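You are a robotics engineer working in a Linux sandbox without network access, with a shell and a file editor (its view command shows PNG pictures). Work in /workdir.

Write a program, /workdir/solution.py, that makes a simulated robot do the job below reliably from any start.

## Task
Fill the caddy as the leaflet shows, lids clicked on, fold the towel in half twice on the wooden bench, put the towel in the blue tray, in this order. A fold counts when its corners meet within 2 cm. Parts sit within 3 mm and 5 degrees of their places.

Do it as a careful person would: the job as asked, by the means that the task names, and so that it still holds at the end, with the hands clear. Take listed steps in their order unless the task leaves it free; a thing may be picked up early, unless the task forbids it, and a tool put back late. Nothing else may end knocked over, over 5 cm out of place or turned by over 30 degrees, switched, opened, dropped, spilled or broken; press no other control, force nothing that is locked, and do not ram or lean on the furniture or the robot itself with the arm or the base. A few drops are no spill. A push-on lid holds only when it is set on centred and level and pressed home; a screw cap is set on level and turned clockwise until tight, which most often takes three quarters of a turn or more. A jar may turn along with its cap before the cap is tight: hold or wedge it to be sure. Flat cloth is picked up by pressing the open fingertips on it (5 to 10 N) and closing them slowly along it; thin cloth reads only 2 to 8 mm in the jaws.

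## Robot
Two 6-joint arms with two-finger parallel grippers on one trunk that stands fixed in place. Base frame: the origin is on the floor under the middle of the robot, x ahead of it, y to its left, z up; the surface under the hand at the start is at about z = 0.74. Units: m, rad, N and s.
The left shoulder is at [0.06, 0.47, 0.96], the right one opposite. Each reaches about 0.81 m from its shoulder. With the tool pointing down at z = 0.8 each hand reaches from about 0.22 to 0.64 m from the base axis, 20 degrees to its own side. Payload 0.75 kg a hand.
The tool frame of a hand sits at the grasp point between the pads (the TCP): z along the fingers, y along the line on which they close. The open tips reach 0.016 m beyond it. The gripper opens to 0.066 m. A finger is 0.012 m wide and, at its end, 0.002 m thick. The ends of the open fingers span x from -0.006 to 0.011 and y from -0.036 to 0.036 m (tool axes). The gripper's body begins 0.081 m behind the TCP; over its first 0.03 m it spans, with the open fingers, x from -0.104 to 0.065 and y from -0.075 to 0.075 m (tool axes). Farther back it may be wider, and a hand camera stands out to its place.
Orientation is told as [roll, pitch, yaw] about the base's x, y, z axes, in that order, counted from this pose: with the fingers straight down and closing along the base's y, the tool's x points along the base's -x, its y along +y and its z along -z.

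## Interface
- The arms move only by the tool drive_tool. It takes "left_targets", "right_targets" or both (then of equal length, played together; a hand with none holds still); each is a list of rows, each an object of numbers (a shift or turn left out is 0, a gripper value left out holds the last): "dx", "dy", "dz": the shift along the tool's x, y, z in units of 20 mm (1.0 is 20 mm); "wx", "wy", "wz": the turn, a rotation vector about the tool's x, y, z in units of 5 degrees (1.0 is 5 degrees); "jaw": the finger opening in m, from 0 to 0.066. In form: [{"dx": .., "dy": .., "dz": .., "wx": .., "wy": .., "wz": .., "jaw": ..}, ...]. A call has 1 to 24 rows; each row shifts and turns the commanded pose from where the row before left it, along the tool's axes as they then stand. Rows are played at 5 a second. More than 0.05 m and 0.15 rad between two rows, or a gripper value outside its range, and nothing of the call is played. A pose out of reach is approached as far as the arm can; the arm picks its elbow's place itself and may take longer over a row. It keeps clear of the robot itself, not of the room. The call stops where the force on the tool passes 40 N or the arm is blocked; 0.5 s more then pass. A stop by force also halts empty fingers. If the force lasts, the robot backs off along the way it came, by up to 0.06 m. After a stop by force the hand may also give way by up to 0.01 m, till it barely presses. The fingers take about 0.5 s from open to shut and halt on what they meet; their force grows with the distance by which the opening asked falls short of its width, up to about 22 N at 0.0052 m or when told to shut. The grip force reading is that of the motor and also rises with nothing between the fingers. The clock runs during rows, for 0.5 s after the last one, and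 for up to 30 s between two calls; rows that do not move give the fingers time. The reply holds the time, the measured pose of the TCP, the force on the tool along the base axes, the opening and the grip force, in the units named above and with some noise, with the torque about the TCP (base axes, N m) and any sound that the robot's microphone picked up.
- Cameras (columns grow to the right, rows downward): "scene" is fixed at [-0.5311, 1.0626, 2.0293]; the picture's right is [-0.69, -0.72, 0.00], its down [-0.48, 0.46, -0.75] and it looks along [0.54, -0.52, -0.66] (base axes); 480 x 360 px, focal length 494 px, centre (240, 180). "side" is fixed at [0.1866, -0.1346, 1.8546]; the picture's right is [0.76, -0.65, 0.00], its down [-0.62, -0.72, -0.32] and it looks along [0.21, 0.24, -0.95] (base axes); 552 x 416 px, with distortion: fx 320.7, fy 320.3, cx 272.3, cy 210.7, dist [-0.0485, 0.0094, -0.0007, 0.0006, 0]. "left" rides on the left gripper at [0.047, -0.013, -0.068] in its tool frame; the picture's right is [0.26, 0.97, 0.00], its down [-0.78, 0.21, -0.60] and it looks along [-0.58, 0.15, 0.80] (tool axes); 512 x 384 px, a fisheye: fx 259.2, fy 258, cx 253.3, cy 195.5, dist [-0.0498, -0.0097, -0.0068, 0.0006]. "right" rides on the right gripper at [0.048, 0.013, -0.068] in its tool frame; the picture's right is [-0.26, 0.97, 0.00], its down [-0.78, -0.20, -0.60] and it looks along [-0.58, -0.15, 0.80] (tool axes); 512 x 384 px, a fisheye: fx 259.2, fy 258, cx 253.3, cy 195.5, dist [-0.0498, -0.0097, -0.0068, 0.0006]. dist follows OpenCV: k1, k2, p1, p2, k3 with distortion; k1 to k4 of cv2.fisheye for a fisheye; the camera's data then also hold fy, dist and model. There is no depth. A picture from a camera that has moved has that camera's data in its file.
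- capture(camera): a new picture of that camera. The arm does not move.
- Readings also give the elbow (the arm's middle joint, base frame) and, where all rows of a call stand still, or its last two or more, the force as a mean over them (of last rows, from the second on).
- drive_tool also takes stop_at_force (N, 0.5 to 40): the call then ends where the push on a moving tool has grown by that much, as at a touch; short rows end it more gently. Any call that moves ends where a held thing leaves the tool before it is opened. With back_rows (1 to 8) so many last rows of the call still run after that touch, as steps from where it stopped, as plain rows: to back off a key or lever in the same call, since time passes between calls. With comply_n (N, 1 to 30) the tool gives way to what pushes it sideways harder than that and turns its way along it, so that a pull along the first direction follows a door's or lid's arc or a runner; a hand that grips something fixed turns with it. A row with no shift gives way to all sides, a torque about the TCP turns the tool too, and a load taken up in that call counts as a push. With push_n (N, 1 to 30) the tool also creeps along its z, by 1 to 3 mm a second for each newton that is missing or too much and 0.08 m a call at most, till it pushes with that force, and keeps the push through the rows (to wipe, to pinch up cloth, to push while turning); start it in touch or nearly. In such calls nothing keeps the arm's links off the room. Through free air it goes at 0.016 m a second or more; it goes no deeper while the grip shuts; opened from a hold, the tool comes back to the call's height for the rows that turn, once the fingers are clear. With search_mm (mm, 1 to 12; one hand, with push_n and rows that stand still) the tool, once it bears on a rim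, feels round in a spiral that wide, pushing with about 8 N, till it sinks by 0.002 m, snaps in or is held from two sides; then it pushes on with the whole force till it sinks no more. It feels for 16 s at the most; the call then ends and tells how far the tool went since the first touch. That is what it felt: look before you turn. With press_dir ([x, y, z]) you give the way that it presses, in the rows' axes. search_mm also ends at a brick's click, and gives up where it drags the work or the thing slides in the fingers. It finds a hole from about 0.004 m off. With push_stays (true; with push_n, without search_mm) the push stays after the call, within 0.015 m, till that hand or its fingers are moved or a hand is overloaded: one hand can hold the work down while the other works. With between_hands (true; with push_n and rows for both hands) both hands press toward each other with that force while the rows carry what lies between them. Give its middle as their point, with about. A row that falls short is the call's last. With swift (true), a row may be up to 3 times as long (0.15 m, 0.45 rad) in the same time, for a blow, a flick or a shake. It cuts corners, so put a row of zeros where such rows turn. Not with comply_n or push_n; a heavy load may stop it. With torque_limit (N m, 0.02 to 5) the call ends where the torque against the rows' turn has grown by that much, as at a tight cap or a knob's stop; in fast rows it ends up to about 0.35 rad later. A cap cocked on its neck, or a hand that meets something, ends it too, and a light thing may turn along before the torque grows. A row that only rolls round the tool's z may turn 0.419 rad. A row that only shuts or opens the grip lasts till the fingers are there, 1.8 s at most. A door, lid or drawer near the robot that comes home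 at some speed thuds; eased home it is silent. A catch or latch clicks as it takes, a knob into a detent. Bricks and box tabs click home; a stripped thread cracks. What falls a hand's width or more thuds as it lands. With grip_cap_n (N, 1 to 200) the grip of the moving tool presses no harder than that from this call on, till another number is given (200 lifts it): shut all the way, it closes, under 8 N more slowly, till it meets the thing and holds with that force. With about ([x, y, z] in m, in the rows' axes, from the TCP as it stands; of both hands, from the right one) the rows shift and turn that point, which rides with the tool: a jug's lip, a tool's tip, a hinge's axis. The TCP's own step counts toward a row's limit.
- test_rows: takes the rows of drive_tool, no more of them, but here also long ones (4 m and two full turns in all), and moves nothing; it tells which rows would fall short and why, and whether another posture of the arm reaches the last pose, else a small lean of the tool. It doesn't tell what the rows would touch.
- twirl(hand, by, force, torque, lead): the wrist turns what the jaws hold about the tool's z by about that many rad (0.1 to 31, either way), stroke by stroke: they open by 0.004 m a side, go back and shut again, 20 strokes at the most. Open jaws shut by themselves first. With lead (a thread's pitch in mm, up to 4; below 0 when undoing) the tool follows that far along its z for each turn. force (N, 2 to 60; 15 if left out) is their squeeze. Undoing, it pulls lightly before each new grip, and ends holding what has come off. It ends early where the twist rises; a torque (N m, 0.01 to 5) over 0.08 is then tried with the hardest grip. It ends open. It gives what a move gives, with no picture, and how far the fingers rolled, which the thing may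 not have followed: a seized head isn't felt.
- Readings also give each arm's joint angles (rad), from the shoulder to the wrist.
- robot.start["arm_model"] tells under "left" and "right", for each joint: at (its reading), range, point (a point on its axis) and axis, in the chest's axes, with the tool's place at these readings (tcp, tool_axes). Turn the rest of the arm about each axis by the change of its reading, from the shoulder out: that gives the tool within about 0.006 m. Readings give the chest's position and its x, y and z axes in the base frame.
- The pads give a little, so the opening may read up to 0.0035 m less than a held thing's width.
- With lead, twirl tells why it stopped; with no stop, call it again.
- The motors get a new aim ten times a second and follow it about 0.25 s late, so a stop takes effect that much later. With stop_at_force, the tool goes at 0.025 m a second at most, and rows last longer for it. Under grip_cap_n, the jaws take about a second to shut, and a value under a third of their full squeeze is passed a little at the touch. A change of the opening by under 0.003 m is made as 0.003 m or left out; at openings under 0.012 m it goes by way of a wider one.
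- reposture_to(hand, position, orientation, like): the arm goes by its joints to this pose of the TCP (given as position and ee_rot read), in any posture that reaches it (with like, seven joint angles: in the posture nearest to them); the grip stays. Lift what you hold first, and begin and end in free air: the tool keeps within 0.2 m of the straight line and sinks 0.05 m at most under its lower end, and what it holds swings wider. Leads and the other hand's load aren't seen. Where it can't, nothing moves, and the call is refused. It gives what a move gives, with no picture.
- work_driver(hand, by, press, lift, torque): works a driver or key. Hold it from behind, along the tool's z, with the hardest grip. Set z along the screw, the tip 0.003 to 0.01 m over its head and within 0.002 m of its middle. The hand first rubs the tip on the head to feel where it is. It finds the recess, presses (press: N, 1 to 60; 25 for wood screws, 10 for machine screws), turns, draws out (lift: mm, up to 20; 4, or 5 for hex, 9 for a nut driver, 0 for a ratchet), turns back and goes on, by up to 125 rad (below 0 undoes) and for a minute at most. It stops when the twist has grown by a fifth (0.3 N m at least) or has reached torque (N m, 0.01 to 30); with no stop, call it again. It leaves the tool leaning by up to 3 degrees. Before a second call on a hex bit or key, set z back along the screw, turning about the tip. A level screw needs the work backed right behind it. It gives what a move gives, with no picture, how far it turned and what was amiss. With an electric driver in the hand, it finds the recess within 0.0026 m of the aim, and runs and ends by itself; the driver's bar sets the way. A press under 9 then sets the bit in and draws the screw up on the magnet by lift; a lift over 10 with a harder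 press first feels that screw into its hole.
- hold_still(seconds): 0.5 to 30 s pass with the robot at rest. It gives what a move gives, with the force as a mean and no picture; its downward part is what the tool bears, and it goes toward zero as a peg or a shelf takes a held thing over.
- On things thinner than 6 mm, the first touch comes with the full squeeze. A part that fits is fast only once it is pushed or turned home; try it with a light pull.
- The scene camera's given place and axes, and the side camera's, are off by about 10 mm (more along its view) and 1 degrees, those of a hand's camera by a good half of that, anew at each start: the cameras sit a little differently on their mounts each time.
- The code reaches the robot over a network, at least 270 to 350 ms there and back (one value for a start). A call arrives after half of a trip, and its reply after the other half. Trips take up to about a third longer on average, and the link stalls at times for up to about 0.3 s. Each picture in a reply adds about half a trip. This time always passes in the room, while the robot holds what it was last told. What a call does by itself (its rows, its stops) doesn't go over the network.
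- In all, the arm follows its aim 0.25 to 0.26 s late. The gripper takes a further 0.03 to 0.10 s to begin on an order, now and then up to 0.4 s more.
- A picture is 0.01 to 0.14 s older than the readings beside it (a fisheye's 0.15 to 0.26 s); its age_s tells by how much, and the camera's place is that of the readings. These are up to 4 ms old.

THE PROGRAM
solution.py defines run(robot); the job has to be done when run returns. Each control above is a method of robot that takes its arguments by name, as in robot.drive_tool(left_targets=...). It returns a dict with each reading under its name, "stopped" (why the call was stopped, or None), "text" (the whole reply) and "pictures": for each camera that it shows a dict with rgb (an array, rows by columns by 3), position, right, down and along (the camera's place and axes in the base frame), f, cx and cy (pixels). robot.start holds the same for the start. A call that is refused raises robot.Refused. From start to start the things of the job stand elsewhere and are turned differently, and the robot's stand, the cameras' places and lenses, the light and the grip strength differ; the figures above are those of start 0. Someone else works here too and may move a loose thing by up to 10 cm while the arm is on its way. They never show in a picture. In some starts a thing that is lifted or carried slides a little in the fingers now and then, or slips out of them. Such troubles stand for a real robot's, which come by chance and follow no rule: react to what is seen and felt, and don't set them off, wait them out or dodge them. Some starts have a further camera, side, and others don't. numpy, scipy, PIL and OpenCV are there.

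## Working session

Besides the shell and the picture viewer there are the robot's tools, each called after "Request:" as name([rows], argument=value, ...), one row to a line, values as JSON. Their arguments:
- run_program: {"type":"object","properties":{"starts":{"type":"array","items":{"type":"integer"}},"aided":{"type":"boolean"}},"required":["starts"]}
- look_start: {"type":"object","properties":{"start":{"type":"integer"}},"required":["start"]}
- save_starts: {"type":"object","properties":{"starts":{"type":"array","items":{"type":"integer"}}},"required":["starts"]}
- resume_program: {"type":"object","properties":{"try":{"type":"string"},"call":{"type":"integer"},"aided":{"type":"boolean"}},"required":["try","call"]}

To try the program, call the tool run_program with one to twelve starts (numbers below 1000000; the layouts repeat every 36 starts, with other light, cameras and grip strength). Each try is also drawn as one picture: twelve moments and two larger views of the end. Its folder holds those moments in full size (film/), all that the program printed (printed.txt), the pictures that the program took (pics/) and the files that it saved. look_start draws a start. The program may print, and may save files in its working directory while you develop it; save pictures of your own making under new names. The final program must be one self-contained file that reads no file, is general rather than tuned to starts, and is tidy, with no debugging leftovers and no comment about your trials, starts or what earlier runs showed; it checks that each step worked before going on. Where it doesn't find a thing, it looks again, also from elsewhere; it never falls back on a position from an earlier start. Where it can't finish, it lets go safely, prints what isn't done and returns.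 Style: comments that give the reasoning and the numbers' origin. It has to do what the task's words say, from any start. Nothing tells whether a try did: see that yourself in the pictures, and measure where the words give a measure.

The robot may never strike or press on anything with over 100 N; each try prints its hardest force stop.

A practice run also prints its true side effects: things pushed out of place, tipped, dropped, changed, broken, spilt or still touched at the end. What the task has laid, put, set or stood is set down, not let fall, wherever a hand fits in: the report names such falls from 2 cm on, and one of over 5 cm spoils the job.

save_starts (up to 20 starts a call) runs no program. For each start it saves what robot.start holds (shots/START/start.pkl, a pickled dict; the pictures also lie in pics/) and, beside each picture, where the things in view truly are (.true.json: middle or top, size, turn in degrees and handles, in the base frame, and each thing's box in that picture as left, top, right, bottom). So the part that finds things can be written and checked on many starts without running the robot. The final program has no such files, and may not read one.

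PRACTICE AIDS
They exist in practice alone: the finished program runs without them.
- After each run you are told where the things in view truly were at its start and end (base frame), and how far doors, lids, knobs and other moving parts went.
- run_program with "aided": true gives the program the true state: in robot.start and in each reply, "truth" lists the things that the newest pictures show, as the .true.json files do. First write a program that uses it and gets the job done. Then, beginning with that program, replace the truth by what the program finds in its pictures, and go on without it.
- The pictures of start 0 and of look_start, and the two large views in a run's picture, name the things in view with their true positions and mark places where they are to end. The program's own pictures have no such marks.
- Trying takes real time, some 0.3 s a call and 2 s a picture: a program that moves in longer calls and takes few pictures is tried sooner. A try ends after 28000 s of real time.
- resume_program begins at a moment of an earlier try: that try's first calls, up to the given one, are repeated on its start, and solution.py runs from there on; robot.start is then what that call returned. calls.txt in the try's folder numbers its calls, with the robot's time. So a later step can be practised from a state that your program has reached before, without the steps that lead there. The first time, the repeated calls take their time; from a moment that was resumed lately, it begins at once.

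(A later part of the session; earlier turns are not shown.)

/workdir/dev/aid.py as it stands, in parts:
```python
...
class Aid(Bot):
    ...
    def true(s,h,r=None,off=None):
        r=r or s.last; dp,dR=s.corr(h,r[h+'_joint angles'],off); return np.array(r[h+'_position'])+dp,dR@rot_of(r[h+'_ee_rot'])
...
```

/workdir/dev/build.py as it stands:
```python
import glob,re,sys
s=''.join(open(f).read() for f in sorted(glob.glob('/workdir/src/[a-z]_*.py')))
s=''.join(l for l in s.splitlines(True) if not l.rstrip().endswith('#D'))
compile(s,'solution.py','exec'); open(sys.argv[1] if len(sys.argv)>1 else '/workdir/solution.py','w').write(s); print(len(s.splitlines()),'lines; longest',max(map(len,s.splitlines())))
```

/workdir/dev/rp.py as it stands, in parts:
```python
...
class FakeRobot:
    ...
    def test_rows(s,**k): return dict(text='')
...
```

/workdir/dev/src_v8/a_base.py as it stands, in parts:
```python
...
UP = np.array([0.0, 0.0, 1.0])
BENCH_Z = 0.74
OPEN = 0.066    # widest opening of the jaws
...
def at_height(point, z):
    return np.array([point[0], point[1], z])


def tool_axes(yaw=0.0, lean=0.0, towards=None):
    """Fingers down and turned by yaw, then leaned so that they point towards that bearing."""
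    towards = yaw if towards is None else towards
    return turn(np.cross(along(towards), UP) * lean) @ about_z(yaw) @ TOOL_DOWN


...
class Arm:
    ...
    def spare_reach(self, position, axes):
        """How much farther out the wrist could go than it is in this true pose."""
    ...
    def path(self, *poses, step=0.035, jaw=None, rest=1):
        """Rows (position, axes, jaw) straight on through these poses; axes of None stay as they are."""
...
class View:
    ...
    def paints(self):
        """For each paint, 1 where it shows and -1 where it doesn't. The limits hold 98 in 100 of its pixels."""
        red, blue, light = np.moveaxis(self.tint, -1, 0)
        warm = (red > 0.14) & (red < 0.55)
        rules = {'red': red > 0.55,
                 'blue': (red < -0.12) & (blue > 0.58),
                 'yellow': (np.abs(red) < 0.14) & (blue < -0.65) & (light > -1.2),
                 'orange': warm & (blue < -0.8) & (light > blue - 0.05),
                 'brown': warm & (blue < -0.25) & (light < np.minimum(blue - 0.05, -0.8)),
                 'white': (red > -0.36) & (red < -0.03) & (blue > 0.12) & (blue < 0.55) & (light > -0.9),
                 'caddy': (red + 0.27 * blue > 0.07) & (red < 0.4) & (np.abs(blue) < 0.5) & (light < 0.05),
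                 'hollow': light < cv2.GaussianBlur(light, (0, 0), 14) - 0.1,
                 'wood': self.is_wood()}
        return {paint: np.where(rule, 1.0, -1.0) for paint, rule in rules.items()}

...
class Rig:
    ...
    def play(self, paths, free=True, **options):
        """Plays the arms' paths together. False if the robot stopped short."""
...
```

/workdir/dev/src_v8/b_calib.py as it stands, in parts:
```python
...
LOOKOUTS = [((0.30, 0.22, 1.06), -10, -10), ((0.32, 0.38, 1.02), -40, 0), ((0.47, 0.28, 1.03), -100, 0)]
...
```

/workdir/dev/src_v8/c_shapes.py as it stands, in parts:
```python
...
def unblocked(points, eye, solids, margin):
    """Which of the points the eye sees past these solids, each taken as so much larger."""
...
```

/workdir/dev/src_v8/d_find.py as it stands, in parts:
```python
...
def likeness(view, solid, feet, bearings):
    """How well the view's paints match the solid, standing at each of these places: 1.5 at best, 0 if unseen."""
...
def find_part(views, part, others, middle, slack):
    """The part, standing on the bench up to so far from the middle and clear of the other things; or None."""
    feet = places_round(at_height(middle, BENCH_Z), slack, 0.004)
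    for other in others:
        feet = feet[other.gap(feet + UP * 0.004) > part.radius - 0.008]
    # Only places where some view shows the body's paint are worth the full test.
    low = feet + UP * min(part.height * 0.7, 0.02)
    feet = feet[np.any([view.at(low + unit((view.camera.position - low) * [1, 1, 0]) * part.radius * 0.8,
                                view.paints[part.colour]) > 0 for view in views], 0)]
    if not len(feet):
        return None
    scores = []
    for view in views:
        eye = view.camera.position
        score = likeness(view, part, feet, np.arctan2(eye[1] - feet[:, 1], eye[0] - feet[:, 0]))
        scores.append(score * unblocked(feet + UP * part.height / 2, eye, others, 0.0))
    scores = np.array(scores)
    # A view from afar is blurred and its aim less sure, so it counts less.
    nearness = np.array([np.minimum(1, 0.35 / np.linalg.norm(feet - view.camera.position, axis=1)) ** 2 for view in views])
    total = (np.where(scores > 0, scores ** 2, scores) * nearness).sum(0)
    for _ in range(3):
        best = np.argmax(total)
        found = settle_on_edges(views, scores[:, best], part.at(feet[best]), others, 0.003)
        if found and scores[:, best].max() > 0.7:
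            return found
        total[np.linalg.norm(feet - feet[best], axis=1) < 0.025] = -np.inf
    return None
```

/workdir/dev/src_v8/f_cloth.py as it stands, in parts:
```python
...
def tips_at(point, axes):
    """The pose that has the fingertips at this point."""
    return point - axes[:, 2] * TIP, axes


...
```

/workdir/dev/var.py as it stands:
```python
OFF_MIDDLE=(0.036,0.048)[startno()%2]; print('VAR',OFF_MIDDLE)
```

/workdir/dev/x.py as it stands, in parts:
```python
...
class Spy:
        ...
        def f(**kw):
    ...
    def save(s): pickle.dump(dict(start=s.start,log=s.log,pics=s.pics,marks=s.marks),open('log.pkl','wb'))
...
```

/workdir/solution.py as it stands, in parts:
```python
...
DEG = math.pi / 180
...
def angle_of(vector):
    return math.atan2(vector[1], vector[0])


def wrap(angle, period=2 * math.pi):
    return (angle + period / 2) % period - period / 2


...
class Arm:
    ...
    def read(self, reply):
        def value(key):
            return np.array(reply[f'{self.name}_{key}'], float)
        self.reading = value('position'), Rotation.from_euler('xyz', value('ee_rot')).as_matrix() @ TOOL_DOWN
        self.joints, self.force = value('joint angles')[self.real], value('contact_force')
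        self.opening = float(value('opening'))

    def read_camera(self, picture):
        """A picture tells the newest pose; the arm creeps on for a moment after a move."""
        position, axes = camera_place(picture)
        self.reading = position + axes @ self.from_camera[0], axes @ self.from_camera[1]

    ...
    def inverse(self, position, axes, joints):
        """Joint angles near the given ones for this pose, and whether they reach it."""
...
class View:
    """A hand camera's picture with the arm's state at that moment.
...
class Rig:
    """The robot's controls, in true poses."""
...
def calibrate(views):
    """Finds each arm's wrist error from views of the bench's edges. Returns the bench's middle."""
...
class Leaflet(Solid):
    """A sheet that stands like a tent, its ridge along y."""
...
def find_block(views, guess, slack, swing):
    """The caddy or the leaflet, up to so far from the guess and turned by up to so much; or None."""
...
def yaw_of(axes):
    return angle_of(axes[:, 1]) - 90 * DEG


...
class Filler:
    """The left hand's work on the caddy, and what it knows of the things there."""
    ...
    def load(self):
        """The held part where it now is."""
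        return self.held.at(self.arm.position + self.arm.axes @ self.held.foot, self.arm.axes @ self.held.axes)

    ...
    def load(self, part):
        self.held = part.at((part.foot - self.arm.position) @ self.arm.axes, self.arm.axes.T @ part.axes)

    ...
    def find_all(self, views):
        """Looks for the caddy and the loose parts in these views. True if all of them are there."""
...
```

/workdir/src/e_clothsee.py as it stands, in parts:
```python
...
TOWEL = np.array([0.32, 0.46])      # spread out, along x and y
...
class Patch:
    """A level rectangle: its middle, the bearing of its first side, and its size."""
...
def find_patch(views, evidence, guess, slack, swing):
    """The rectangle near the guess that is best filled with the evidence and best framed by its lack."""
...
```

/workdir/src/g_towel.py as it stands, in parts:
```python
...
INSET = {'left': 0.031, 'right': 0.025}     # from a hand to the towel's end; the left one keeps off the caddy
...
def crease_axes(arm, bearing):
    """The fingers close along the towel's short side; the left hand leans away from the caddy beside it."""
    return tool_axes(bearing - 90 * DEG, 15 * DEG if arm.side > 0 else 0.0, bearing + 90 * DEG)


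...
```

```bash
cd /workdir; cat runs/092_start333/pics/002_left.json; echo; ls shots/333; free -m; ulimit -a | head -20; dmesg 2>/dev/null | tail -5; cat /sys/fs/cgroup/memory.events /sys/fs/cgroup/memory.max /sys/fs/cgroup/memory.peak 2>/dev/null; df -h /workdir /tmp; ps aux --sort=-rss | head -5; ls -la --time-style=full-iso runs/092_start333 runs/092_start333/pics runs/092_start332 | head -60
```

```text
{"position": [0.2645, 0.2138, 1.1352], "right": [-0.0693, 0.9956, 0.0642], "down": [0.8994, 0.0345, 0.4358], "along": [0.4316, 0.0879, -0.8978], "f": 259.2, "cx": 253.3, "cy": 195.5, "fy": 258.0, "dist": [-0.0498, -0.0097, -0.0068, 0.0006], "model": "fisheye", "age_s": 0.182}
pics
start.pkl
               total        used        free      shared  buff/cache   available
Mem:            3984         415        3350          13         471        3569
Swap:              0           0           0
real-time non-blocking time  (microseconds, -R) unlimited
core file size              (blocks, -c) 0
data seg size               (kbytes, -d) unlimited
scheduling priority                 (-e) 0
file size                   (blocks, -f) unlimited
pending signals                     (-i) 15853
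max locked memory           (kbytes, -l) 8192
max memory size             (kbytes, -m) unlimited
open files                          (-n) 20000
pipe size                (512 bytes, -p) 8
POSIX message queues         (bytes, -q) 819200
real-time priority                  (-r) 0
stack size                  (kbytes, -s) 8192
cpu time                   (seconds, -t) unlimited
max user processes                  (-u) 15853
virtual memory              (kbytes, -v) unlimited
file locks                          (-x) unlimited
Filesystem      Size  Used Avail Use% Mounted on
/dev/vda        252G   21G   62G  25% /
/dev/vda        252G   21G   62G  25% /
USER       PID %CPU %MEM    VSZ   RSS TTY      STAT START   TIME COMMAND
root         1  1.3  0.4  70948 16944 ?        S<Ll Dec25  16:24 /process_api --firecracker-init --addr 0.0.0.0:2024 --max-ws-buffer-size 32768 --block-local-connections --log-vsock-port 5002 --control-vsock-port 5001 --listen-vsock-port 2024 --tcp-readiness-only --auth-required
agent    27429  100  0.1   7112  4232 ?        R    04:15   0:00 ps aux --sort=-rss
agent      449  0.0  0.0   6060  3540 ?        Ss   Dec25   0:05 bash /dev/fd/3
runs/092_start332:
total 1584
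drwxr-xr-x   4 agent agent    4096 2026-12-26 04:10:49.735307062 +0000 .
drwxr-xr-x 526 agent agent   20480 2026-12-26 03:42:10.775323772 +0000 ..
-rw-r--r--   1 agent agent    6997 1970-01-01 00:00:00.000000000 +0000 calls.txt
drwxr-xr-x   2 agent agent    4096 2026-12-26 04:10:49.487307064 +0000 film
-rw-r--r--   1 agent agent 1466251 1970-01-01 00:00:00.000000000 +0000 film.png
drwxr-xr-x   2 agent agent    4096 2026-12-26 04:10:17.087307379 +0000 pics
-rw-r--r--   1 agent agent      65 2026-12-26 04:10:17.311307377 +0000 printed.txt
-rw-r--r--   1 agent agent  103188 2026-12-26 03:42:08.029878028 +0000 solution.py

runs/092_start333:
total 1224
drwxr-xr-x   4 agent agent    4096 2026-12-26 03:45:36.139321776 +0000 .
drwxr-xr-x 526 agent agent   20480 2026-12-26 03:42:10.775323772 +0000 ..
-rw-r--r--   1 agent agent     273 1970-01-01 00:00:00.000000000 +0000 calls.txt
drwxr-xr-x   2 agent agent    4096 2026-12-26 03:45:35.647321781 +0000 film
-rw-r--r--   1 agent agent 1104617 1970-01-01 00:00:00.000000000 +0000 film.png
drwxr-xr-x   2 agent agent    4096 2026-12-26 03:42:41.687782969 +0000 pics
-rw-r--r--   1 agent agent       0 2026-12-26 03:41:41.717996295 +0000 printed.txt
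-rw-r--r--   1 agent agent  103188 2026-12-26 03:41:40.119196350 +0000 solution.py

runs/092_start333/pics:
total 3488
drwxr-xr-x 2 agent agent   4096 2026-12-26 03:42:41.687782969 +0000 .
drwxr-xr-x 4 agent agent   4096 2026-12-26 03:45:36.139321776 +0000 ..
-rw-r--r-- 1 agent agent    275 1970-01-01 00:00:00.000000000 +0000 000_left.json
-rw-r--r-- 1 agent agent 267423 1970-01-01 00:00:00.000000000 +0000 000_left.png
-rw-r--r-- 1 agent agent    276 1970-01-01 00:00:00.000000000 +0000 000_right.json
-rw-r--r-- 1 agent agent 272927 1970-01-01 00:00:00.000000000 +0000 000_right.png
-rw-r--r-- 1 agent agent    199 1970-01-01 00:00:00.000000000 +0000 000_scene.json
-rw-r--r-- 1 agent agent 266302 1970-01-01 00:00:00.000000000 +0000 000_scene.png
-rw-r--r-- 1 agent agent    276 1970-01-01 00:00:00.000000000 +0000 000_side.json
-rw-r--r-- 1 agent agent 340636 1970-01-01 00:00:00.000000000 +0000 000_side.png
-rw-r--r-- 1 agent agent    276 1970-01-01 00:00:00.000000000 +0000 002_left.json
-rw-r--r-- 1 agent agent 272852 1970-01-01 00:00:00.000000000 +0000 002_left.png
-rw-r--r-- 1 agent agent    279 1970-01-01 00:00:00.000000000 +0000 003_right.json
-rw-r--r-- 1 agent agent 249573 1970-01-01 00:00:00.000000000 +0000 003_right.png
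-rw-r--r-- 1 agent agent    275 1970-01-01 00:00:00.000000000 +0000 006_left.json
-rw-r--r-- 1 agent agent 273221 1970-01-01 00:00:00.000000000 +0000 006_left.png
-rw-r--r-- 1 agent agent    275 1970-01-01 00:00:00.000000000 +0000 007_right.json
-rw-r--r-- 1 agent agent 261374 1970-01-01 00:00:00.000000000 +0000 007_right.png
-rw-r--r-- 1 agent agent    275 1970-01-01 00:00:00.000000000 +0000 009_left.json
-rw-r--r-- 1 agent agent 284365 1970-01-01 00:00:00.000000000 +0000 009_left.png
-rw-r--r-- 1 agent agent    275 1970-01-01 00:00:00.000000000 +0000 011_right.json
-rw-r--r-- 1 agent agent 248782 1970-01-01 00:00:00.000000000 +0000 011_right.png
-rw-r--r-- 1 agent agent    276 1970-01-01 00:00:00.000000000 +0000 014_left.json
-rw-r--r-- 1 agent agent 242652 1970-01-01 00:00:00.000000000 +0000 014_left.png
-rw-r--r-- 1 agent agent    276 1970-01-01 00:00:00.000000000 +0000 016_left.json
-rw-r--r-- 1 agent agent 248925 1970-01-01 00:00:00.000000000 +0000 016_left.png
-rw-r--r-- 1 agent agent    277 1970-01-01 00:00:00.000000000 +0000 019_left.json
-rw-r--r-- 1 agent agent 254778 1970-01-01 00:00:00.000000000 +0000 019_left.png
```

```bash
cd /workdir; echo > dev/var.py; cat > dev/offl.py <<'EOF'
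# views from an unaided run's saved pictures
exec(open('/workdir/dev/x.py').read())
import json,resource,time
from PIL import Image
class Dummy: pass
def rss(): return resource.getrusage(resource.RUSAGE_SELF).ru_maxrss//1024
def pic(f):
    p=json.load(open(f[:-4]+'.json')); p['rgb']=np.array(Image.open(f).convert('RGB')); return p
def mkrig(start):
    r=Dummy(); r.start=pickle.load(open(f'/workdir/shots/{start}/start.pkl','rb')); r.truth=None; r.log=[]
    return Rig(r)
def mkview(rig,f,opening=0.066):
    arm=rig.left if 'left' in f else rig.right; p=pic(f); arm.read_camera(p); arm.opening=opening
    position,axes=arm.reading; wrist=position-axes[:,2]*arm.hand_length-arm.shoulder; b=angle_of(wrist)
    arm.joints,ok=arm.inverse(position,axes,np.array([-b,0.4,1.4,0,1.2,wrap(yaw_of(axes)-b)]))
    return View(arm,p)
EOF
cat > /tmp/m333.py <<'EOF'
exec(open('/workdir/dev/offl.py').read())
print('imports',rss())
rig=mkrig(333); print('rig',rss())
F=sorted(glob.glob('/workdir/runs/092_start333/pics/0*_*.png'))[4:]
t=time.time()
V=[mkview(rig,f) for f in F[:6]]; print('views',rss()); rig.bench=calibrate(V); print('cal',rig.bench,rss(),time.time()-t)
fl=Filler(rig); fl.leaflet=find_block(V, Leaflet(rig.bench + [0.2, 0.02, 0]), (0.15, 0.2), 21 * DEG); print('leaflet',rss(),time.time()-t)
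W=V[::2]+[mkview(rig,f) for f in F[6:]]
_fp=find_part
def find_part(*a):
    r=_fp(*a); print(a[1].name,r and r.foot,rss(),time.time()-t); return r
print(fl.find_all(W),rss(),time.time()-t)
EOF
python /tmp/m333.py; ls -la --time-style=full-iso runs/092_start32[2-9]/pics/019_left.png runs/092_start33*/pics/019_left.png | head -3; for d in runs/092_*; do echo $d $(stat -c '%y' $d/solution.py | cut -c12-19) $(stat -c '%z' $d/pics/000_left.png | cut -c12-19) $(stat -c '%z' $d/pics/01[89]_left.png | cut -c12-19) $(stat -c '%z' $d/film.png | cut -c12-19); done
```

```text
imports 94
rig 122
views 129
cal [0.5586 0.0478 0.74  ] 144 1.3992419242858887
leaflet 228 2.7293012142181396
syrup bottle [0.6505 0.3429 0.74  ] 326 7.444726228713989
oil bottle [0.7545 0.3177 0.74  ] 326 8.163202285766602
cocoa shaker [0.5575 0.342  0.74  ] 326 8.712733507156372
sugar shaker [0.6649 0.4933 0.74  ] 458 15.114876747131348
bottle lid [0.3794 0.5031 0.74  ] 458 15.838183879852295
bottle lid [0.51   0.4478 0.74  ] 458 16.64445686340332
shaker lid [0.6709 0.4184 0.74  ] 458 17.38236355781555
shaker lid [0.5738 0.5035 0.74  ] 458 17.99252939224243
True 458 17.99290704727173
-rw-r--r-- 1 agent agent 223488 1970-01-01 00:00:00.000000000 +0000 runs/092_start322/pics/019_left.png
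-rw-r--r-- 1 agent agent 300440 1970-01-01 00:00:00.000000000 +0000 runs/092_start323/pics/019_left.png
-rw-r--r-- 1 agent agent 242509 1970-01-01 00:00:00.000000000 +0000 runs/092_start324/pics/019_left.png
runs/092_start322 03:42:07 03:42:08 03:45:27 04:12:45
runs/092_start323 03:41:41 03:41:43 03:42:41 04:02:40
runs/092_start324 03:41:39 03:41:41 03:42:40 04:03:13
runs/092_start325 03:41:38 03:41:40 03:42:35 03:58:39
runs/092_start326 03:41:38 03:41:40 03:42:39 04:02:59
runs/092_start327 03:42:09 03:42:12 03:45:27 04:11:50
runs/092_start328 03:41:39 03:41:40 03:42:41 04:03:05
runs/092_start329 03:42:05 03:42:07 03:45:27 04:11:07
runs/092_start330 03:42:03 03:42:05 03:42:51 04:03:55
runs/092_start331 03:42:10 03:42:13 03:45:27 04:09:27
runs/092_start332 03:42:08 03:42:10 03:45:27 04:10:49
runs/092_start333 03:41:40 03:41:41 03:42:41 03:45:35
```

```bash
cd /workdir; python - <<'EOF'
import re
s=open('src/a_base.py').read()
s=s.replace("return {paint: np.where(rule, 1.0, -1.0) for paint, rule in rules.items()}","return {paint: np.where(rule, 1, -1).astype(np.int8) for paint, rule in rules.items()}")
open('src/a_base.py','w').write(s)
s=open('src/d_find.py').read()
old=s[s.index("    if not len(feet):\n"):s.index("    # A view from afar")]
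new='''    if not len(feet):
        return None
    eyes = [view.camera.position for view in views]
    scores = np.array([likeness(view, part, feet, np.arctan2(eye[1] - feet[:, 1], eye[0] - feet[:, 0]))
                       for view, eye in zip(views, eyes)])
    # Telling what hides each place is costly, so that is done for the thousand likeliest ones alone.
    likeliest = np.argsort(-(np.maximum(scores, 0) ** 2).sum(0))[:1000]
    feet = feet[likeliest]
    scores = scores[:, likeliest] * [unblocked(feet + UP * part.height / 2, eye, others, 0.0) for eye in eyes]
'''
s=s.replace(old,new)
open('src/d_find.py','w').write(s)
EOF
python /tmp/m333.py; cat runs/092_start325/calls.txt | sed -n 215,270p | tr '\n' ';'; ls runs/092_start325/pics/*.png | tail -30 | xargs -n1 basename | tr '\n' ' '
```

```text
imports 94
rig 122
views 132
cal [0.5586 0.0478 0.74  ] 147 1.2757678031921387
leaflet 160 2.5274271965026855
syrup bottle [0.6505 0.3429 0.74  ] 224 7.535431385040283
oil bottle [0.7545 0.3177 0.74  ] 224 8.246349811553955
cocoa shaker [0.5575 0.342  0.74  ] 224 8.809452772140503
sugar shaker [0.6649 0.4933 0.74  ] 224 10.435070276260376
bottle lid [0.3794 0.5031 0.74  ] 224 11.291850566864014
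bottle lid [0.51   0.4478 0.74  ] 224 12.15022587776184
shaker lid [0.6709 0.4184 0.74  ] 224 12.945818662643433
shaker lid [0.5738 0.5035 0.74  ] 224 13.567958116531372
True 224 13.568372964859009
215 394.5 s drive_tool;216 395.8 s drive_tool;217 396.2 s capture;218 398.7 s drive_tool;219 400.0 s drive_tool;220 401.3 s drive_tool;221 402.7 s drive_tool;222 404.0 s drive_tool;223 405.5 s drive_tool;224 407.0 s drive_tool;225 408.3 s drive_tool;226 408.7 s capture;227 411.4 s drive_tool;228 412.7 s drive_tool;229 414.0 s drive_tool;230 415.3 s drive_tool;231 416.6 s drive_tool;232 418.1 s drive_tool;233 419.6 s drive_tool;234 420.9 s drive_tool;235 423.4 s drive_tool;236 424.9 s drive_tool;237 425.2 s capture;238 427.6 s drive_tool;239 429.3 s drive_tool;240 429.7 s capture;241 430.3 s capture;242 431.9 s drive_tool;243 432.2 s capture;244 432.9 s capture;245 434.4 s drive_tool;246 434.8 s capture;247 435.4 s capture;248 440.1 s drive_tool;249 440.5 s capture;250 441.2 s capture;251 442.9 s drive_tool;252 443.3 s capture;253 443.9 s capture;254 445.7 s drive_tool;255 447.4 s drive_tool;256 448.8 s drive_tool;257 450.9 s drive_tool;258 454.0 s drive_tool;259 454.4 s capture;260 455.0 s capture;261 456.5 s drive_tool;262 456.9 s capture;263 457.6 s capture;264 459.1 s drive_tool;265 459.5 s capture;266 460.2 s capture;267 464.8 s drive_tool;268 465.1 s capture;269 465.7 s capture;270 467.9 s drive_tool;278_left.png 279_right.png 281_left.png 282_right.png 284_left.png 285_right.png 287_left.png 288_right.png 290_left.png 292_right.png 298_left.png 299_right.png 301_left.png 302_right.png 304_left.png 305_right.png 307_left.png 308_right.png 311_left.png 312_right.png 318_left.png 319_right.png 321_left.png 322_right.png 324_left.png 325_right.png 327_left.png 328_right.png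 331_left.png 332_right.png 
```

View /workdir/runs/092_start325/film.png

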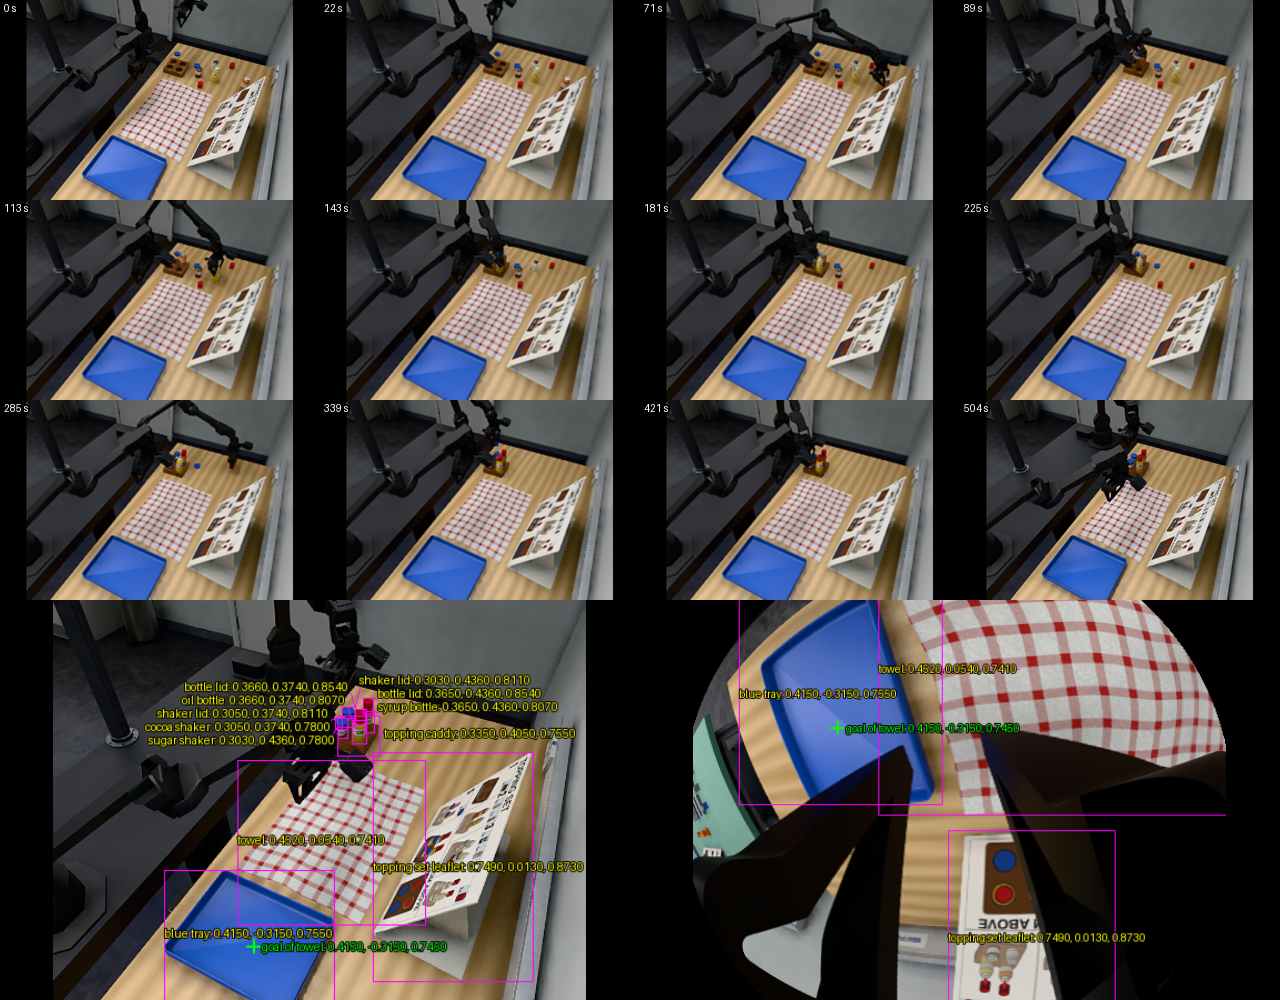

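```bash
cd /workdir; cat > /tmp/m325.py <<'EOF'
exec(open('/workdir/dev/offl.py').read())
rig=mkrig(325)
F=sorted(glob.glob('/workdir/runs/092_start325/pics/*_*.png'))
V=[mkview(rig,f) for f in F[4:10]]; rig.bench=calibrate(V); print([np.degrees(a.wrist_error) for a in rig.arms])
for k in (-30,-20,-10):
    G=F[k:][:10]
    V=[mkview(rig,f) for f in G[:6]]; rig.bench=calibrate(V); print([np.degrees(a.wrist_error) for a in rig.arms])
    towel = find_patch(V, cloth_evidence, Patch(rig.bench + [-0.08, 0, 0.002], 0, TOWEL), 0.14, 15 * DEG); print(towel.middle,towel.bearing/DEG)
    for f in G[6:]:
        v=mkview(rig,f); a=v.arm; print(os.path.basename(f),a.position,a.axes[:,2],a.joints,a.spare_reach(a.position,a.axes))
    for arm in rig.arms:
        p=towel.middle + towel.ways[1] * arm.side * (TOWEL[1] / 2 - INSET[arm.name])
        for h in (0.075,0.02,0):
            pose=tips_at(at_height(p,BENCH_Z+h),crease_axes(arm,towel.bearing)); print(arm.name,h,pose[0],arm.spare_reach(*pose))
print(json.load(open('/workdir/shots/325/pics/000_scene.true.json')))
EOF
python /tmp/m325.py | cut -c1-2500
```

```text
[array([-1.8341,  1.2973,  3.0546]), array([-1.6995,  1.7593, -2.7139])]
[array([-1.2135,  1.12  ,  2.7198]), array([-1.6558,  1.7733, -2.6566])]
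[0.448  0.0514 0.742 ] -1.4999999999999942
287_left.png [0.3554 0.3229 1.0046] [ 0.0806 -0.0009 -0.9967] [ 0.4709 -0.1365  1.9148 -0.0158  1.2723  0.2482] 0.21010825734265248
288_right.png [ 0.3562 -0.0417  1.032 ] [-0.1273 -0.0625 -0.9899] [0.9305 0.8261 0.368  0.1036 2.0427 0.8607] 0.0022412563296194676
290_left.png [0.3659 0.3169 0.9839] [ 0.0465  0.0173 -0.9988] [ 0.4728 -0.0573  1.8964 -0.0169  1.2503  0.1668] 0.20590881325272248
292_right.png [ 0.356  -0.0415  1.032 ] [-0.1287 -0.0617 -0.9898] [0.9305 0.8274 0.3654 0.1055 2.0441 0.8606] 0.002173632843521567
left 0.075 [0.4531 0.2462 0.8305] 0.12780435368850027
left 0.02 [0.4531 0.2462 0.7755] 0.12467184235592799
left 0 [0.4531 0.2462 0.7555] 0.11934611684005741
right 0.075 [ 0.4426 -0.1535  0.831 ] 0.10963292227771412
right 0.02 [ 0.4426 -0.1535  0.776 ] 0.10851801007871859
right 0 [ 0.4426 -0.1535  0.756 ] 0.10424463554520763
[array([-1.4609,  1.2358,  2.925 ]), array([-0.5026,  2.4452, -0.3604])]
[0.4476 0.0517 0.742 ] -2.9999999999999947
307_left.png [0.3471 0.2575 1.0315] [-0.1121  0.0329 -0.9932] [0.6021 0.055  1.6033 0.0622 1.5736 0.3121] 0.14371371167516223
308_right.png [ 0.4227 -0.0964  1.0329] [-0.1835 -0.0084 -0.983 ] [0.7504 0.8264 0.3672 0.1466 2.0432 0.6696] 0.002216766700004258
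311_left.png [0.3589 0.2579 1.014 ] [-0.1118  0.0551 -0.9922] [0.5936 0.1008 1.6035 0.0426 1.5403 0.2292] 0.143746838812224
312_right.png [ 0.4227 -0.0965  1.0329] [-0.1837 -0.0086 -0.9829] [0.7504 0.8271 0.366  0.1466 2.0442 0.6697] 0.0021833302137710398
left 0.075 [0.4578 0.2462 0.8305] 0.12657331362277127
left 0.02 [0.4578 0.2462 0.7755] 0.12364340788968031
left 0 [0.4578 0.2462 0.7555] 0.11841169152564751
right 0.075 [ 0.4368 -0.1531  0.831 ] 0.11645764881819712
right 0.02 [ 0.4368 -0.1531  0.776 ] 0.11528481874584906
right 0 [ 0.4368 -0.1531  0.756 ] 0.11085256013629557
[array([-1.3619,  1.1786,  2.8333]), array([-0.4319,  2.4944, -0.4278])]
[0.4469 0.0497 0.742 ] -1.4999999999999942
327_left.png [0.3362 0.253  1.0428] [-0.1094  0.0355 -0.9934] [0.6316 0.0324 1.5936 0.0601 1.6052 0.2681] 0.14181365206612895
328_right.png [ 0.4257 -0.0948  1.0078] [-0.1892 -0.0691 -0.9795] [0.764  0.8801 0.3529 0.1018 2.0498 0.6976] 0.0018598126400756199
331_left.png [0.3454 0.2513 1.0253] [-0.1125  0.064  -0.9916] [0.632  0.0777 1.5957 0.0388 1.5774 0.1653] 0.1422160596886517
332_right.png [ 0.4259 -0.0944  1.0021] [-0.1999 -0.0781 -0.9767] [0.7639 0.9014 0.333  0.1035 2.0626 0.7004] 0.0014086366136940587
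left 0.075 [0.452  0.2445 0.8305] 0.12882585624960938
left 0.02 [0.452  0.2445 0.7755] 0.12583688331398055
left 0 [0.452  0.2445 0.7555] 0.12053374126895486
right 0.075 [ 0.4415 -0.1552  0.831 ] 0.11448802646109338
right 0.02 [ 0.4415 -0.1552  0.776 ] 0.11332576889023643
right 0 [ 0.4415 -0.1552  0.756 ] 0.10893831098518769
{'time_s': 0.0, 'things': [{'name': 'topping caddy', 'centre': [0.335, 0.405, 0.755], 'size': [0.132, 0.132, 0.03], 'yaw': -89.0, 'tilt': 0, 'foot_top_z': [0.74, 0.77], 'box': [246, 104, 294, 140]}, {'name': 'syrup bottle', 'centre': [0.757, 0.385, 0.799], 'size': [0.04, 0.04, 0.118], 'yaw': -43.0, 'tilt': 0, 'foot_top_z': [0.74, 0.858], 'box': [382, 136, 403, 165]}, {'name': 'oil bottle', 'centre': [0.587, 0.401, 0.799], 'size': [0.04, 0.04, 0.118], 'yaw': 126.0, 'tilt': 0, 'foot_top_z': [0.74, 0.858], 'box': [332, 118, 349, 150]}, {'name': 'sugar shaker', 'centre': [0.555, 0.505, 0.772], 'size': [0.04, 0.04, 0.064], 'yaw': 92.0, 'tilt': 0, 'foot_top_z': [0.74, 0.804], 'box': [332, 109, 347, 129]}, {'name': 'cocoa shaker', 'centre': [0.484, 0.4, 0.772], 'size': [0.04, 0.04, 0.064], 'yaw': -149.0, 'tilt': 0, 'foot_top_z': [0.74, 0.804], 'box': [303, 120, 317, 141]}, {'name': 'bottle lid', 'centre': [0.525, 0.315, 0.757], 'size': [0.031, 0.031, 0.034], 'yaw': 18.0, 'tilt': 0, 'foot_top_z': [0.74, 0.774], 'box': [307, 146, 318, 159]}, {'name': 'bottle lid', 'centre': [0.649, 0.578, 0.757], 'size': [0.031, 0.031, 0.034], 'yaw': 133.0, 'tilt': 0, 'foot_top_z': [0.74, 0.774], 'box': [365, 112, 376, 125]}, {'name': 'shaker lid', 'centre': [0.278, 0.556, 0.747], 'size': [0.041, 0.041, 0.014], 'yaw': -27.0, 'tilt': 0, 'foot_top_z': [0.74, 0.754], 'box': [266, 93, 277, 102]}, {'name': 'shaker lid', 'centre': [0.446, 0.489, 0.747], 'size': [0.041, 0.041, 0.014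], 'yaw': 150.0, 'tilt': 0, 'foot_top_z': [0.74, 0.754], 'box': [301, 114, 313, 123]}, {'name': 'towel', 'centre': [0.452, 0.054, 0.741], 'corners': [[0.286, -0.179, 0.741], [0.604, -0.183, 0.741], [0.611, 0.279, 0.741], [0.294, 0.282, 0.743]], 'top_z': 0.743, 'own_corners': [[0.286, -0.179, 0.741], [0.604, -0.183, 0.741], [0.611, 0.279, 0.741], [0.294, 0.282, 0.743]], 'lies_open': 1.0, 'box': [166, 141, 335, 292]}, {'name': 'wooden bench', 'top': [0.56, 0.05, 0.74], 'size': [1.28, 0.66], 'yaw': -90.0}, {'name': 'blue tray', 'top': [0.415, -0.315, 0.745], 'size': [0.206, 0.276], 'yaw': -90.0}, {'name': 'blue tray', 'centre': [0.415, -0.315, 0.755], 'size': [0.216, 0.286, 0.03], 'yaw': -90.0, 'tilt': 0, 'foot_top_z': [0.74, 0.77], 'box': [100, 243, 253, 360]}]}
```

```bash
cd /workdir; cat > /tmp/m325.py <<'EOF'
exec(open('/workdir/dev/offl.py').read())
rig=mkrig(325); a=rig.right; print(a.reading[0],a.joints,a.spare_reach(a.position,a.axes),a.limits, a.robot.start['right_elbow'])
F=sorted(glob.glob('/workdir/runs/092_start325/pics/*_*.png'))
for f in F[4:10]+F[-30:]:
    v=mkview(rig,f); a=v.arm; print(os.path.basename(f),a.position,round(yaw_of(a.axes)/DEG),a.joints,round(a.spare_reach(a.position,a.axes),4))
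EOF
python /tmp/m325.py | cut -c1-2500; head -12 runs/092_start325/calls.txt; head -12 runs/092_start326/calls.txt
python - <<'EOF'
import pickle,glob
import numpy as np
exec(open('/workdir/dev/offl.py').read())
out=[]
for f in glob.glob('/workdir/shots/*/start.pkl'):
    s=pickle.load(open(f,'rb')); out.append((s['right_joint angles'][3],f.split('/')[-2],s['right_position'],s['right_joint angles']))
for o in sorted(out)[:8]: print(o)
print(len(out),np.percentile([o[0] for o in out],[5,25,50,75]))
EOF
```

```text
[0.281  0.0562 0.9402] [1.173 1.072 0.199 0.002 1.911 1.162] -7.658812269295545e-05 [[-3.0543  3.0543]
 [-1.8151  1.2217]
 [ 0.0349  3.1067]
 [-3.0543  3.0543]
 [-1.8326  2.1991]
 [-3.0543  3.0543]] [0.173, -0.201, 1.051]
002_left.png [0.3004 0.22   1.0562] -10 [0.7515 0.0672 1.5138 0.0934 1.7279 0.5787] 0.1266
003_right.png [ 0.3568 -0.0414  1.0312] 6 [0.9312 0.8242 0.3743 0.0999 2.0359 0.8597] 0.0024
006_left.png [0.3033 0.2473 1.0497] -15 [0.7006 0.0015 1.6133 0.0669 1.679  0.4413] 0.1457
007_right.png [ 0.3567 -0.0414  1.031 ] 6 [0.9314 0.824  0.375  0.0997 2.0361 0.8597] 0.0024
009_left.png [0.3133 0.2517 1.0483] -21 [0.6821 0.0103 1.6057 0.0486 1.6673 0.3146] 0.1442
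010_right.png [ 0.3566 -0.0414  1.0309] 6 [0.9314 0.8247 0.3742 0.0997 2.0369 0.8597] 0.0024
278_left.png [0.3034 0.3406 1.0287] -4 [ 0.5387 -0.3826  2.072  -0.0727  1.2811  0.4833] 0.2473
279_right.png [ 0.3562 -0.0417  1.032 ] 6 [0.9305 0.8261 0.368  0.1036 2.0427 0.8607] 0.0022
281_left.png [0.3091 0.3449 1.0228] -9 [ 0.4893 -0.3494  2.0603 -0.0354  1.2887  0.3352] 0.2445
282_right.png [ 0.3562 -0.0417  1.032 ] 6 [0.9305 0.8261 0.368  0.1036 2.0427 0.8607] 0.0022
284_left.png [0.3255 0.3408 1.0161] -15 [ 0.4709 -0.2766  2.0168 -0.0287  1.2805  0.2097] 0.234
285_right.png [ 0.3562 -0.0417  1.032 ] 6 [0.9305 0.8261 0.368  0.1036 2.0427 0.8607] 0.0022
287_left.png [0.3554 0.3229 1.0046] -13 [ 0.4709 -0.1365  1.9148 -0.0158  1.2723  0.2482] 0.2101
288_right.png [ 0.3562 -0.0417  1.032 ] 6 [0.9305 0.8261 0.368  0.1036 2.0427 0.8607] 0.0022
290_left.png [0.3659 0.3169 0.9839] -18 [ 0.4728 -0.0573  1.8964 -0.0169  1.2503  0.1668] 0.2059
292_right.png [ 0.356  -0.0415  1.032 ] 6 [0.9305 0.8274 0.3654 0.1055 2.0441 0.8606] 0.0022
298_left.png [0.3014 0.2217 1.0586] -12 [0.7371 0.0371 1.5402 0.1085 1.6901 0.5273] 0.1316
299_right.png [ 0.4229 -0.0964  1.0332] 8 [0.7503 0.8257 0.3677 0.1466 2.0418 0.6693] 0.0022
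301_left.png [0.3055 0.2493 1.0493] -16 [ 0.6812 -0.022   1.6403  0.0837  1.6389  0.4058] 0.151
302_right.png [ 0.4229 -0.0964  1.0331] 8 [0.7503 0.826  0.3675 0.1466 2.0422 0.6693] 0.0022
304_left.png [0.317  0.2571 1.0471] -21 [ 0.6507 -0.0102  1.6326  0.0683  1.6335  0.2795] 0.1495
305_right.png [ 0.4228 -0.0964  1.033 ] 8 [0.7504 0.8256 0.3683 0.1465 2.0422 0.6694] 0.0022
307_left.png [0.3471 0.2575 1.0315] -16 [0.6021 0.055  1.6033 0.0622 1.5736 0.3121] 0.1437
308_right.png [ 0.4227 -0.0964  1.0329] 8 [0.7504 0.8264 0.3672 0.1466 2.0432 0.6696] 0.0022
311_left.png [0.3589 0.2579 1.014 ] -21 [0.5936 0.1008 1.6035 0.0426 1.5403 0.2292] 0.1437
312_right.png [ 0.4227 -0.0965  1.0329] 8 [0.7504 0.8271 0.366  0.1466 2.0442 0.6697] 0.0022
318_left.png [0.3002 0.222  1.0602] -12 [0.7351 0.0346 1.5387 0.115  1.6965 0.5203] 0.1313
319_right.png [ 0.4258 -0.0948  1.0078] 6 [0.764  0.8788 0.3555 0.1017 2.0479 0.6973] 0.0019
321_left.png [0.3002 0.2471 1.0538] -18 [ 0.6934 -0.031   1.6359  0.0893  1.6519  0.3773] 0.1501
322_right.png [ 0.4258 -0.0948  1.0077] 6 [0.764  0.8784 0.3565 0.1017 2.0474 0.6972] 0.0019
324_left.png [0.3077 0.2523 1.0557] -24 [ 0.6779 -0.0251  1.6216  0.0709  1.6584  0.251 ] 0.1473
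325_right.png [ 0.4257 -0.0948  1.0077] 6 [0.764  0.8789 0.3556 0.1018 2.0481 0.6974] 0.0019
327_left.png [0.3362 0.253  1.0428] -21 [0.6316 0.0324 1.5936 0.0601 1.6052 0.2681] 0.1418
328_right.png [ 0.4257 -0.0948  1.0078] 6 [0.764  0.8801 0.3529 0.1018 2.0498 0.6976] 0.0019
331_left.png [0.3454 0.2513 1.0253] -27 [0.632  0.0777 1.5957 0.0388 1.5774 0.1653] 0.1422
332_right.png [ 0.4259 -0.0944  1.0021] 6 [0.7639 0.9014 0.333  0.1035 2.0626 0.7004] 0.0014
1 4.2 s drive_tool
2 4.6 s capture
3 5.3 s capture
4 6.8 s drive_tool
5 7.2 s capture
6 7.8 s capture
7 9.4 s drive_tool
8 9.8 s capture
9 10.5 s capture
10 16.3 s drive_tool
11 16.7 s capture
12 19.2 s drive_tool
1 3.3 s drive_tool
2 3.7 s capture
3 4.3 s capture
4 7.1 s drive_tool
5 7.4 s capture
6 8.0 s capture
7 11.7 s drive_tool
8 12.0 s capture
9 12.6 s capture
10 19.9 s drive_tool
11 20.2 s capture
12 22.5 s drive_tool
(0.199, '325', [0.281, 0.0562, 0.9402], [1.173, 1.072, 0.0, 0.199, 0.002, 1.911, 1.162])
(0.267, '13', [0.3497, 0.0191, 0.9527], [1.037, 1.016, 0.0, 0.267, 0.002, 1.885, 1.026])
(0.333, '15', [0.2857, 0.0301, 1.0058], [1.147, 0.888, 0.0, 0.333, 0.002, 1.937, 1.138])
(0.452, '21', [0.2824, 0.0484, 0.9526], [1.166, 0.923, 0.0, 0.452, 0.002, 1.794, 1.157])
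(0.469, '25', [0.2819, 0.0474, 0.9527], [1.166, 0.913, 0.0, 0.469, 0.002, 1.785, 1.155])
(0.476, '5', [0.2842, 0.0352, 0.9802], [1.154, 0.86, 0.0, 0.476, 0.002, 1.831, 1.143])
(0.49, '32', [0.3502, 0.012, 0.953], [1.028, 0.902, 0.0, 0.49, 0.002, 1.775, 1.019])
(0.501, '35', [0.3504, 0.0108, 0.9525], [1.028, 0.897, 0.0, 0.501, 0.002, 1.77, 1.018])
38 [0.3231 0.5298 0.63   0.7928]
```

```bash
cd /workdir; cat > solution.py <<'EOF'
exec(open('/workdir/dev/x.py').read())
def run(robot):
    sp=Spy(robot); rig=Rig(sp)
    try:
        place,yaw,lean=LOOKOUTS[0]
        for k in range(2):
            ok=rig.play({arm: arm.path((np.array(place) * [1, arm.side, 1], tool_axes(yaw * DEG * arm.side, lean * DEG)), jaw=OPEN, rest=2) for arm in rig.arms})
            print(ok,rig.text)
            for r in sp.log[-1]['kw']['right_targets']: print({k:round(v,2) for k,v in r.items()})
        print(sp.test_rows(right_targets=[dict(dx=0.5,dy=-0.5)]*3)['text'])
        print(sp.drive_tool(right_targets=[dict(dx=0.5,dy=-0.5)]*3)['text'])
        print(sp.reposture_to(hand='right',position=[0.3,-0.22,1.06],orientation=[0,0,0])['text'])
    finally: sp.save()
EOF
```

```text
(no output)
```

Request:
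run_program(starts=[325])

```text
start 325: the program ran to its end; ended at 10 s after 5 calls; force stops 0; side effects: none; picture: runs/094_start325/film.png
truly, at the start (base frame, m): topping caddy middle [0.335, 0.405, 0.755], turned -89.0 degrees; syrup bottle middle [0.757, 0.385, 0.799], turned -43.0 degrees; oil bottle middle [0.587, 0.401, 0.799], turned 126.0 degrees; sugar shaker middle [0.555, 0.505, 0.772], turned 92.0 degrees; cocoa shaker middle [0.484, 0.4, 0.772], turned -149.0 degrees; bottle lid middle [0.525, 0.315, 0.757], turned 18.0 degrees; bottle lid middle [0.649, 0.578, 0.757], turned 133.0 degrees; shaker lid middle [0.278, 0.556, 0.747], turned -27.0 degrees; shaker lid middle [0.446, 0.489, 0.747], turned 150.0 degrees; towel middle [0.452, 0.054, 0.741], its own corners [[0.286, -0.179, 0.741], [0.604, -0.183, 0.741], [0.611, 0.279, 0.741], [0.294, 0.282, 0.743]], 100% lying open; wooden bench top [0.56, 0.05, 0.74], turned -90.0 degrees; blue tray top [0.415, -0.315, 0.745], turned -90.0 degrees; blue tray middle [0.415, -0.315, 0.755], turned -90.0 degrees
truly, at the end (base frame, m): topping caddy middle [0.335, 0.405, 0.755], turned -89.0 degrees; syrup bottle middle [0.757, 0.385, 0.799], turned -43.0 degrees; oil bottle middle [0.587, 0.401, 0.799], turned 126.0 degrees; sugar shaker middle [0.555, 0.505, 0.772], turned 92.0 degrees; cocoa shaker middle [0.484, 0.4, 0.772], turned -149.0 degrees; bottle lid middle [0.525, 0.315, 0.757], turned 18.0 degrees; bottle lid middle [0.649, 0.578, 0.757], turned 133.0 degrees; shaker lid middle [0.278, 0.556, 0.747], turned -27.0 degrees; shaker lid middle [0.446, 0.489, 0.747], turned 150.0 degrees; towel middle [0.452, 0.054, 0.741], its own corners [[0.286, -0.179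, 0.741], [0.604, -0.183, 0.741], [0.611, 0.279, 0.741], [0.294, 0.282, 0.743]], 100% lying open; wooden bench top [0.56, 0.05, 0.74], turned -90.0 degrees; blue tray top [0.415, -0.315, 0.745], turned -90.0 degrees; blue tray middle [0.415, -0.315, 0.755], turned -90.0 degrees
```

```bash
cd /workdir; python dev/build.py; cat runs/093_start325/out.txt
```

```text
1964 lines; longest 127cat: runs/093_start325/out.txt: No such file or directory
```

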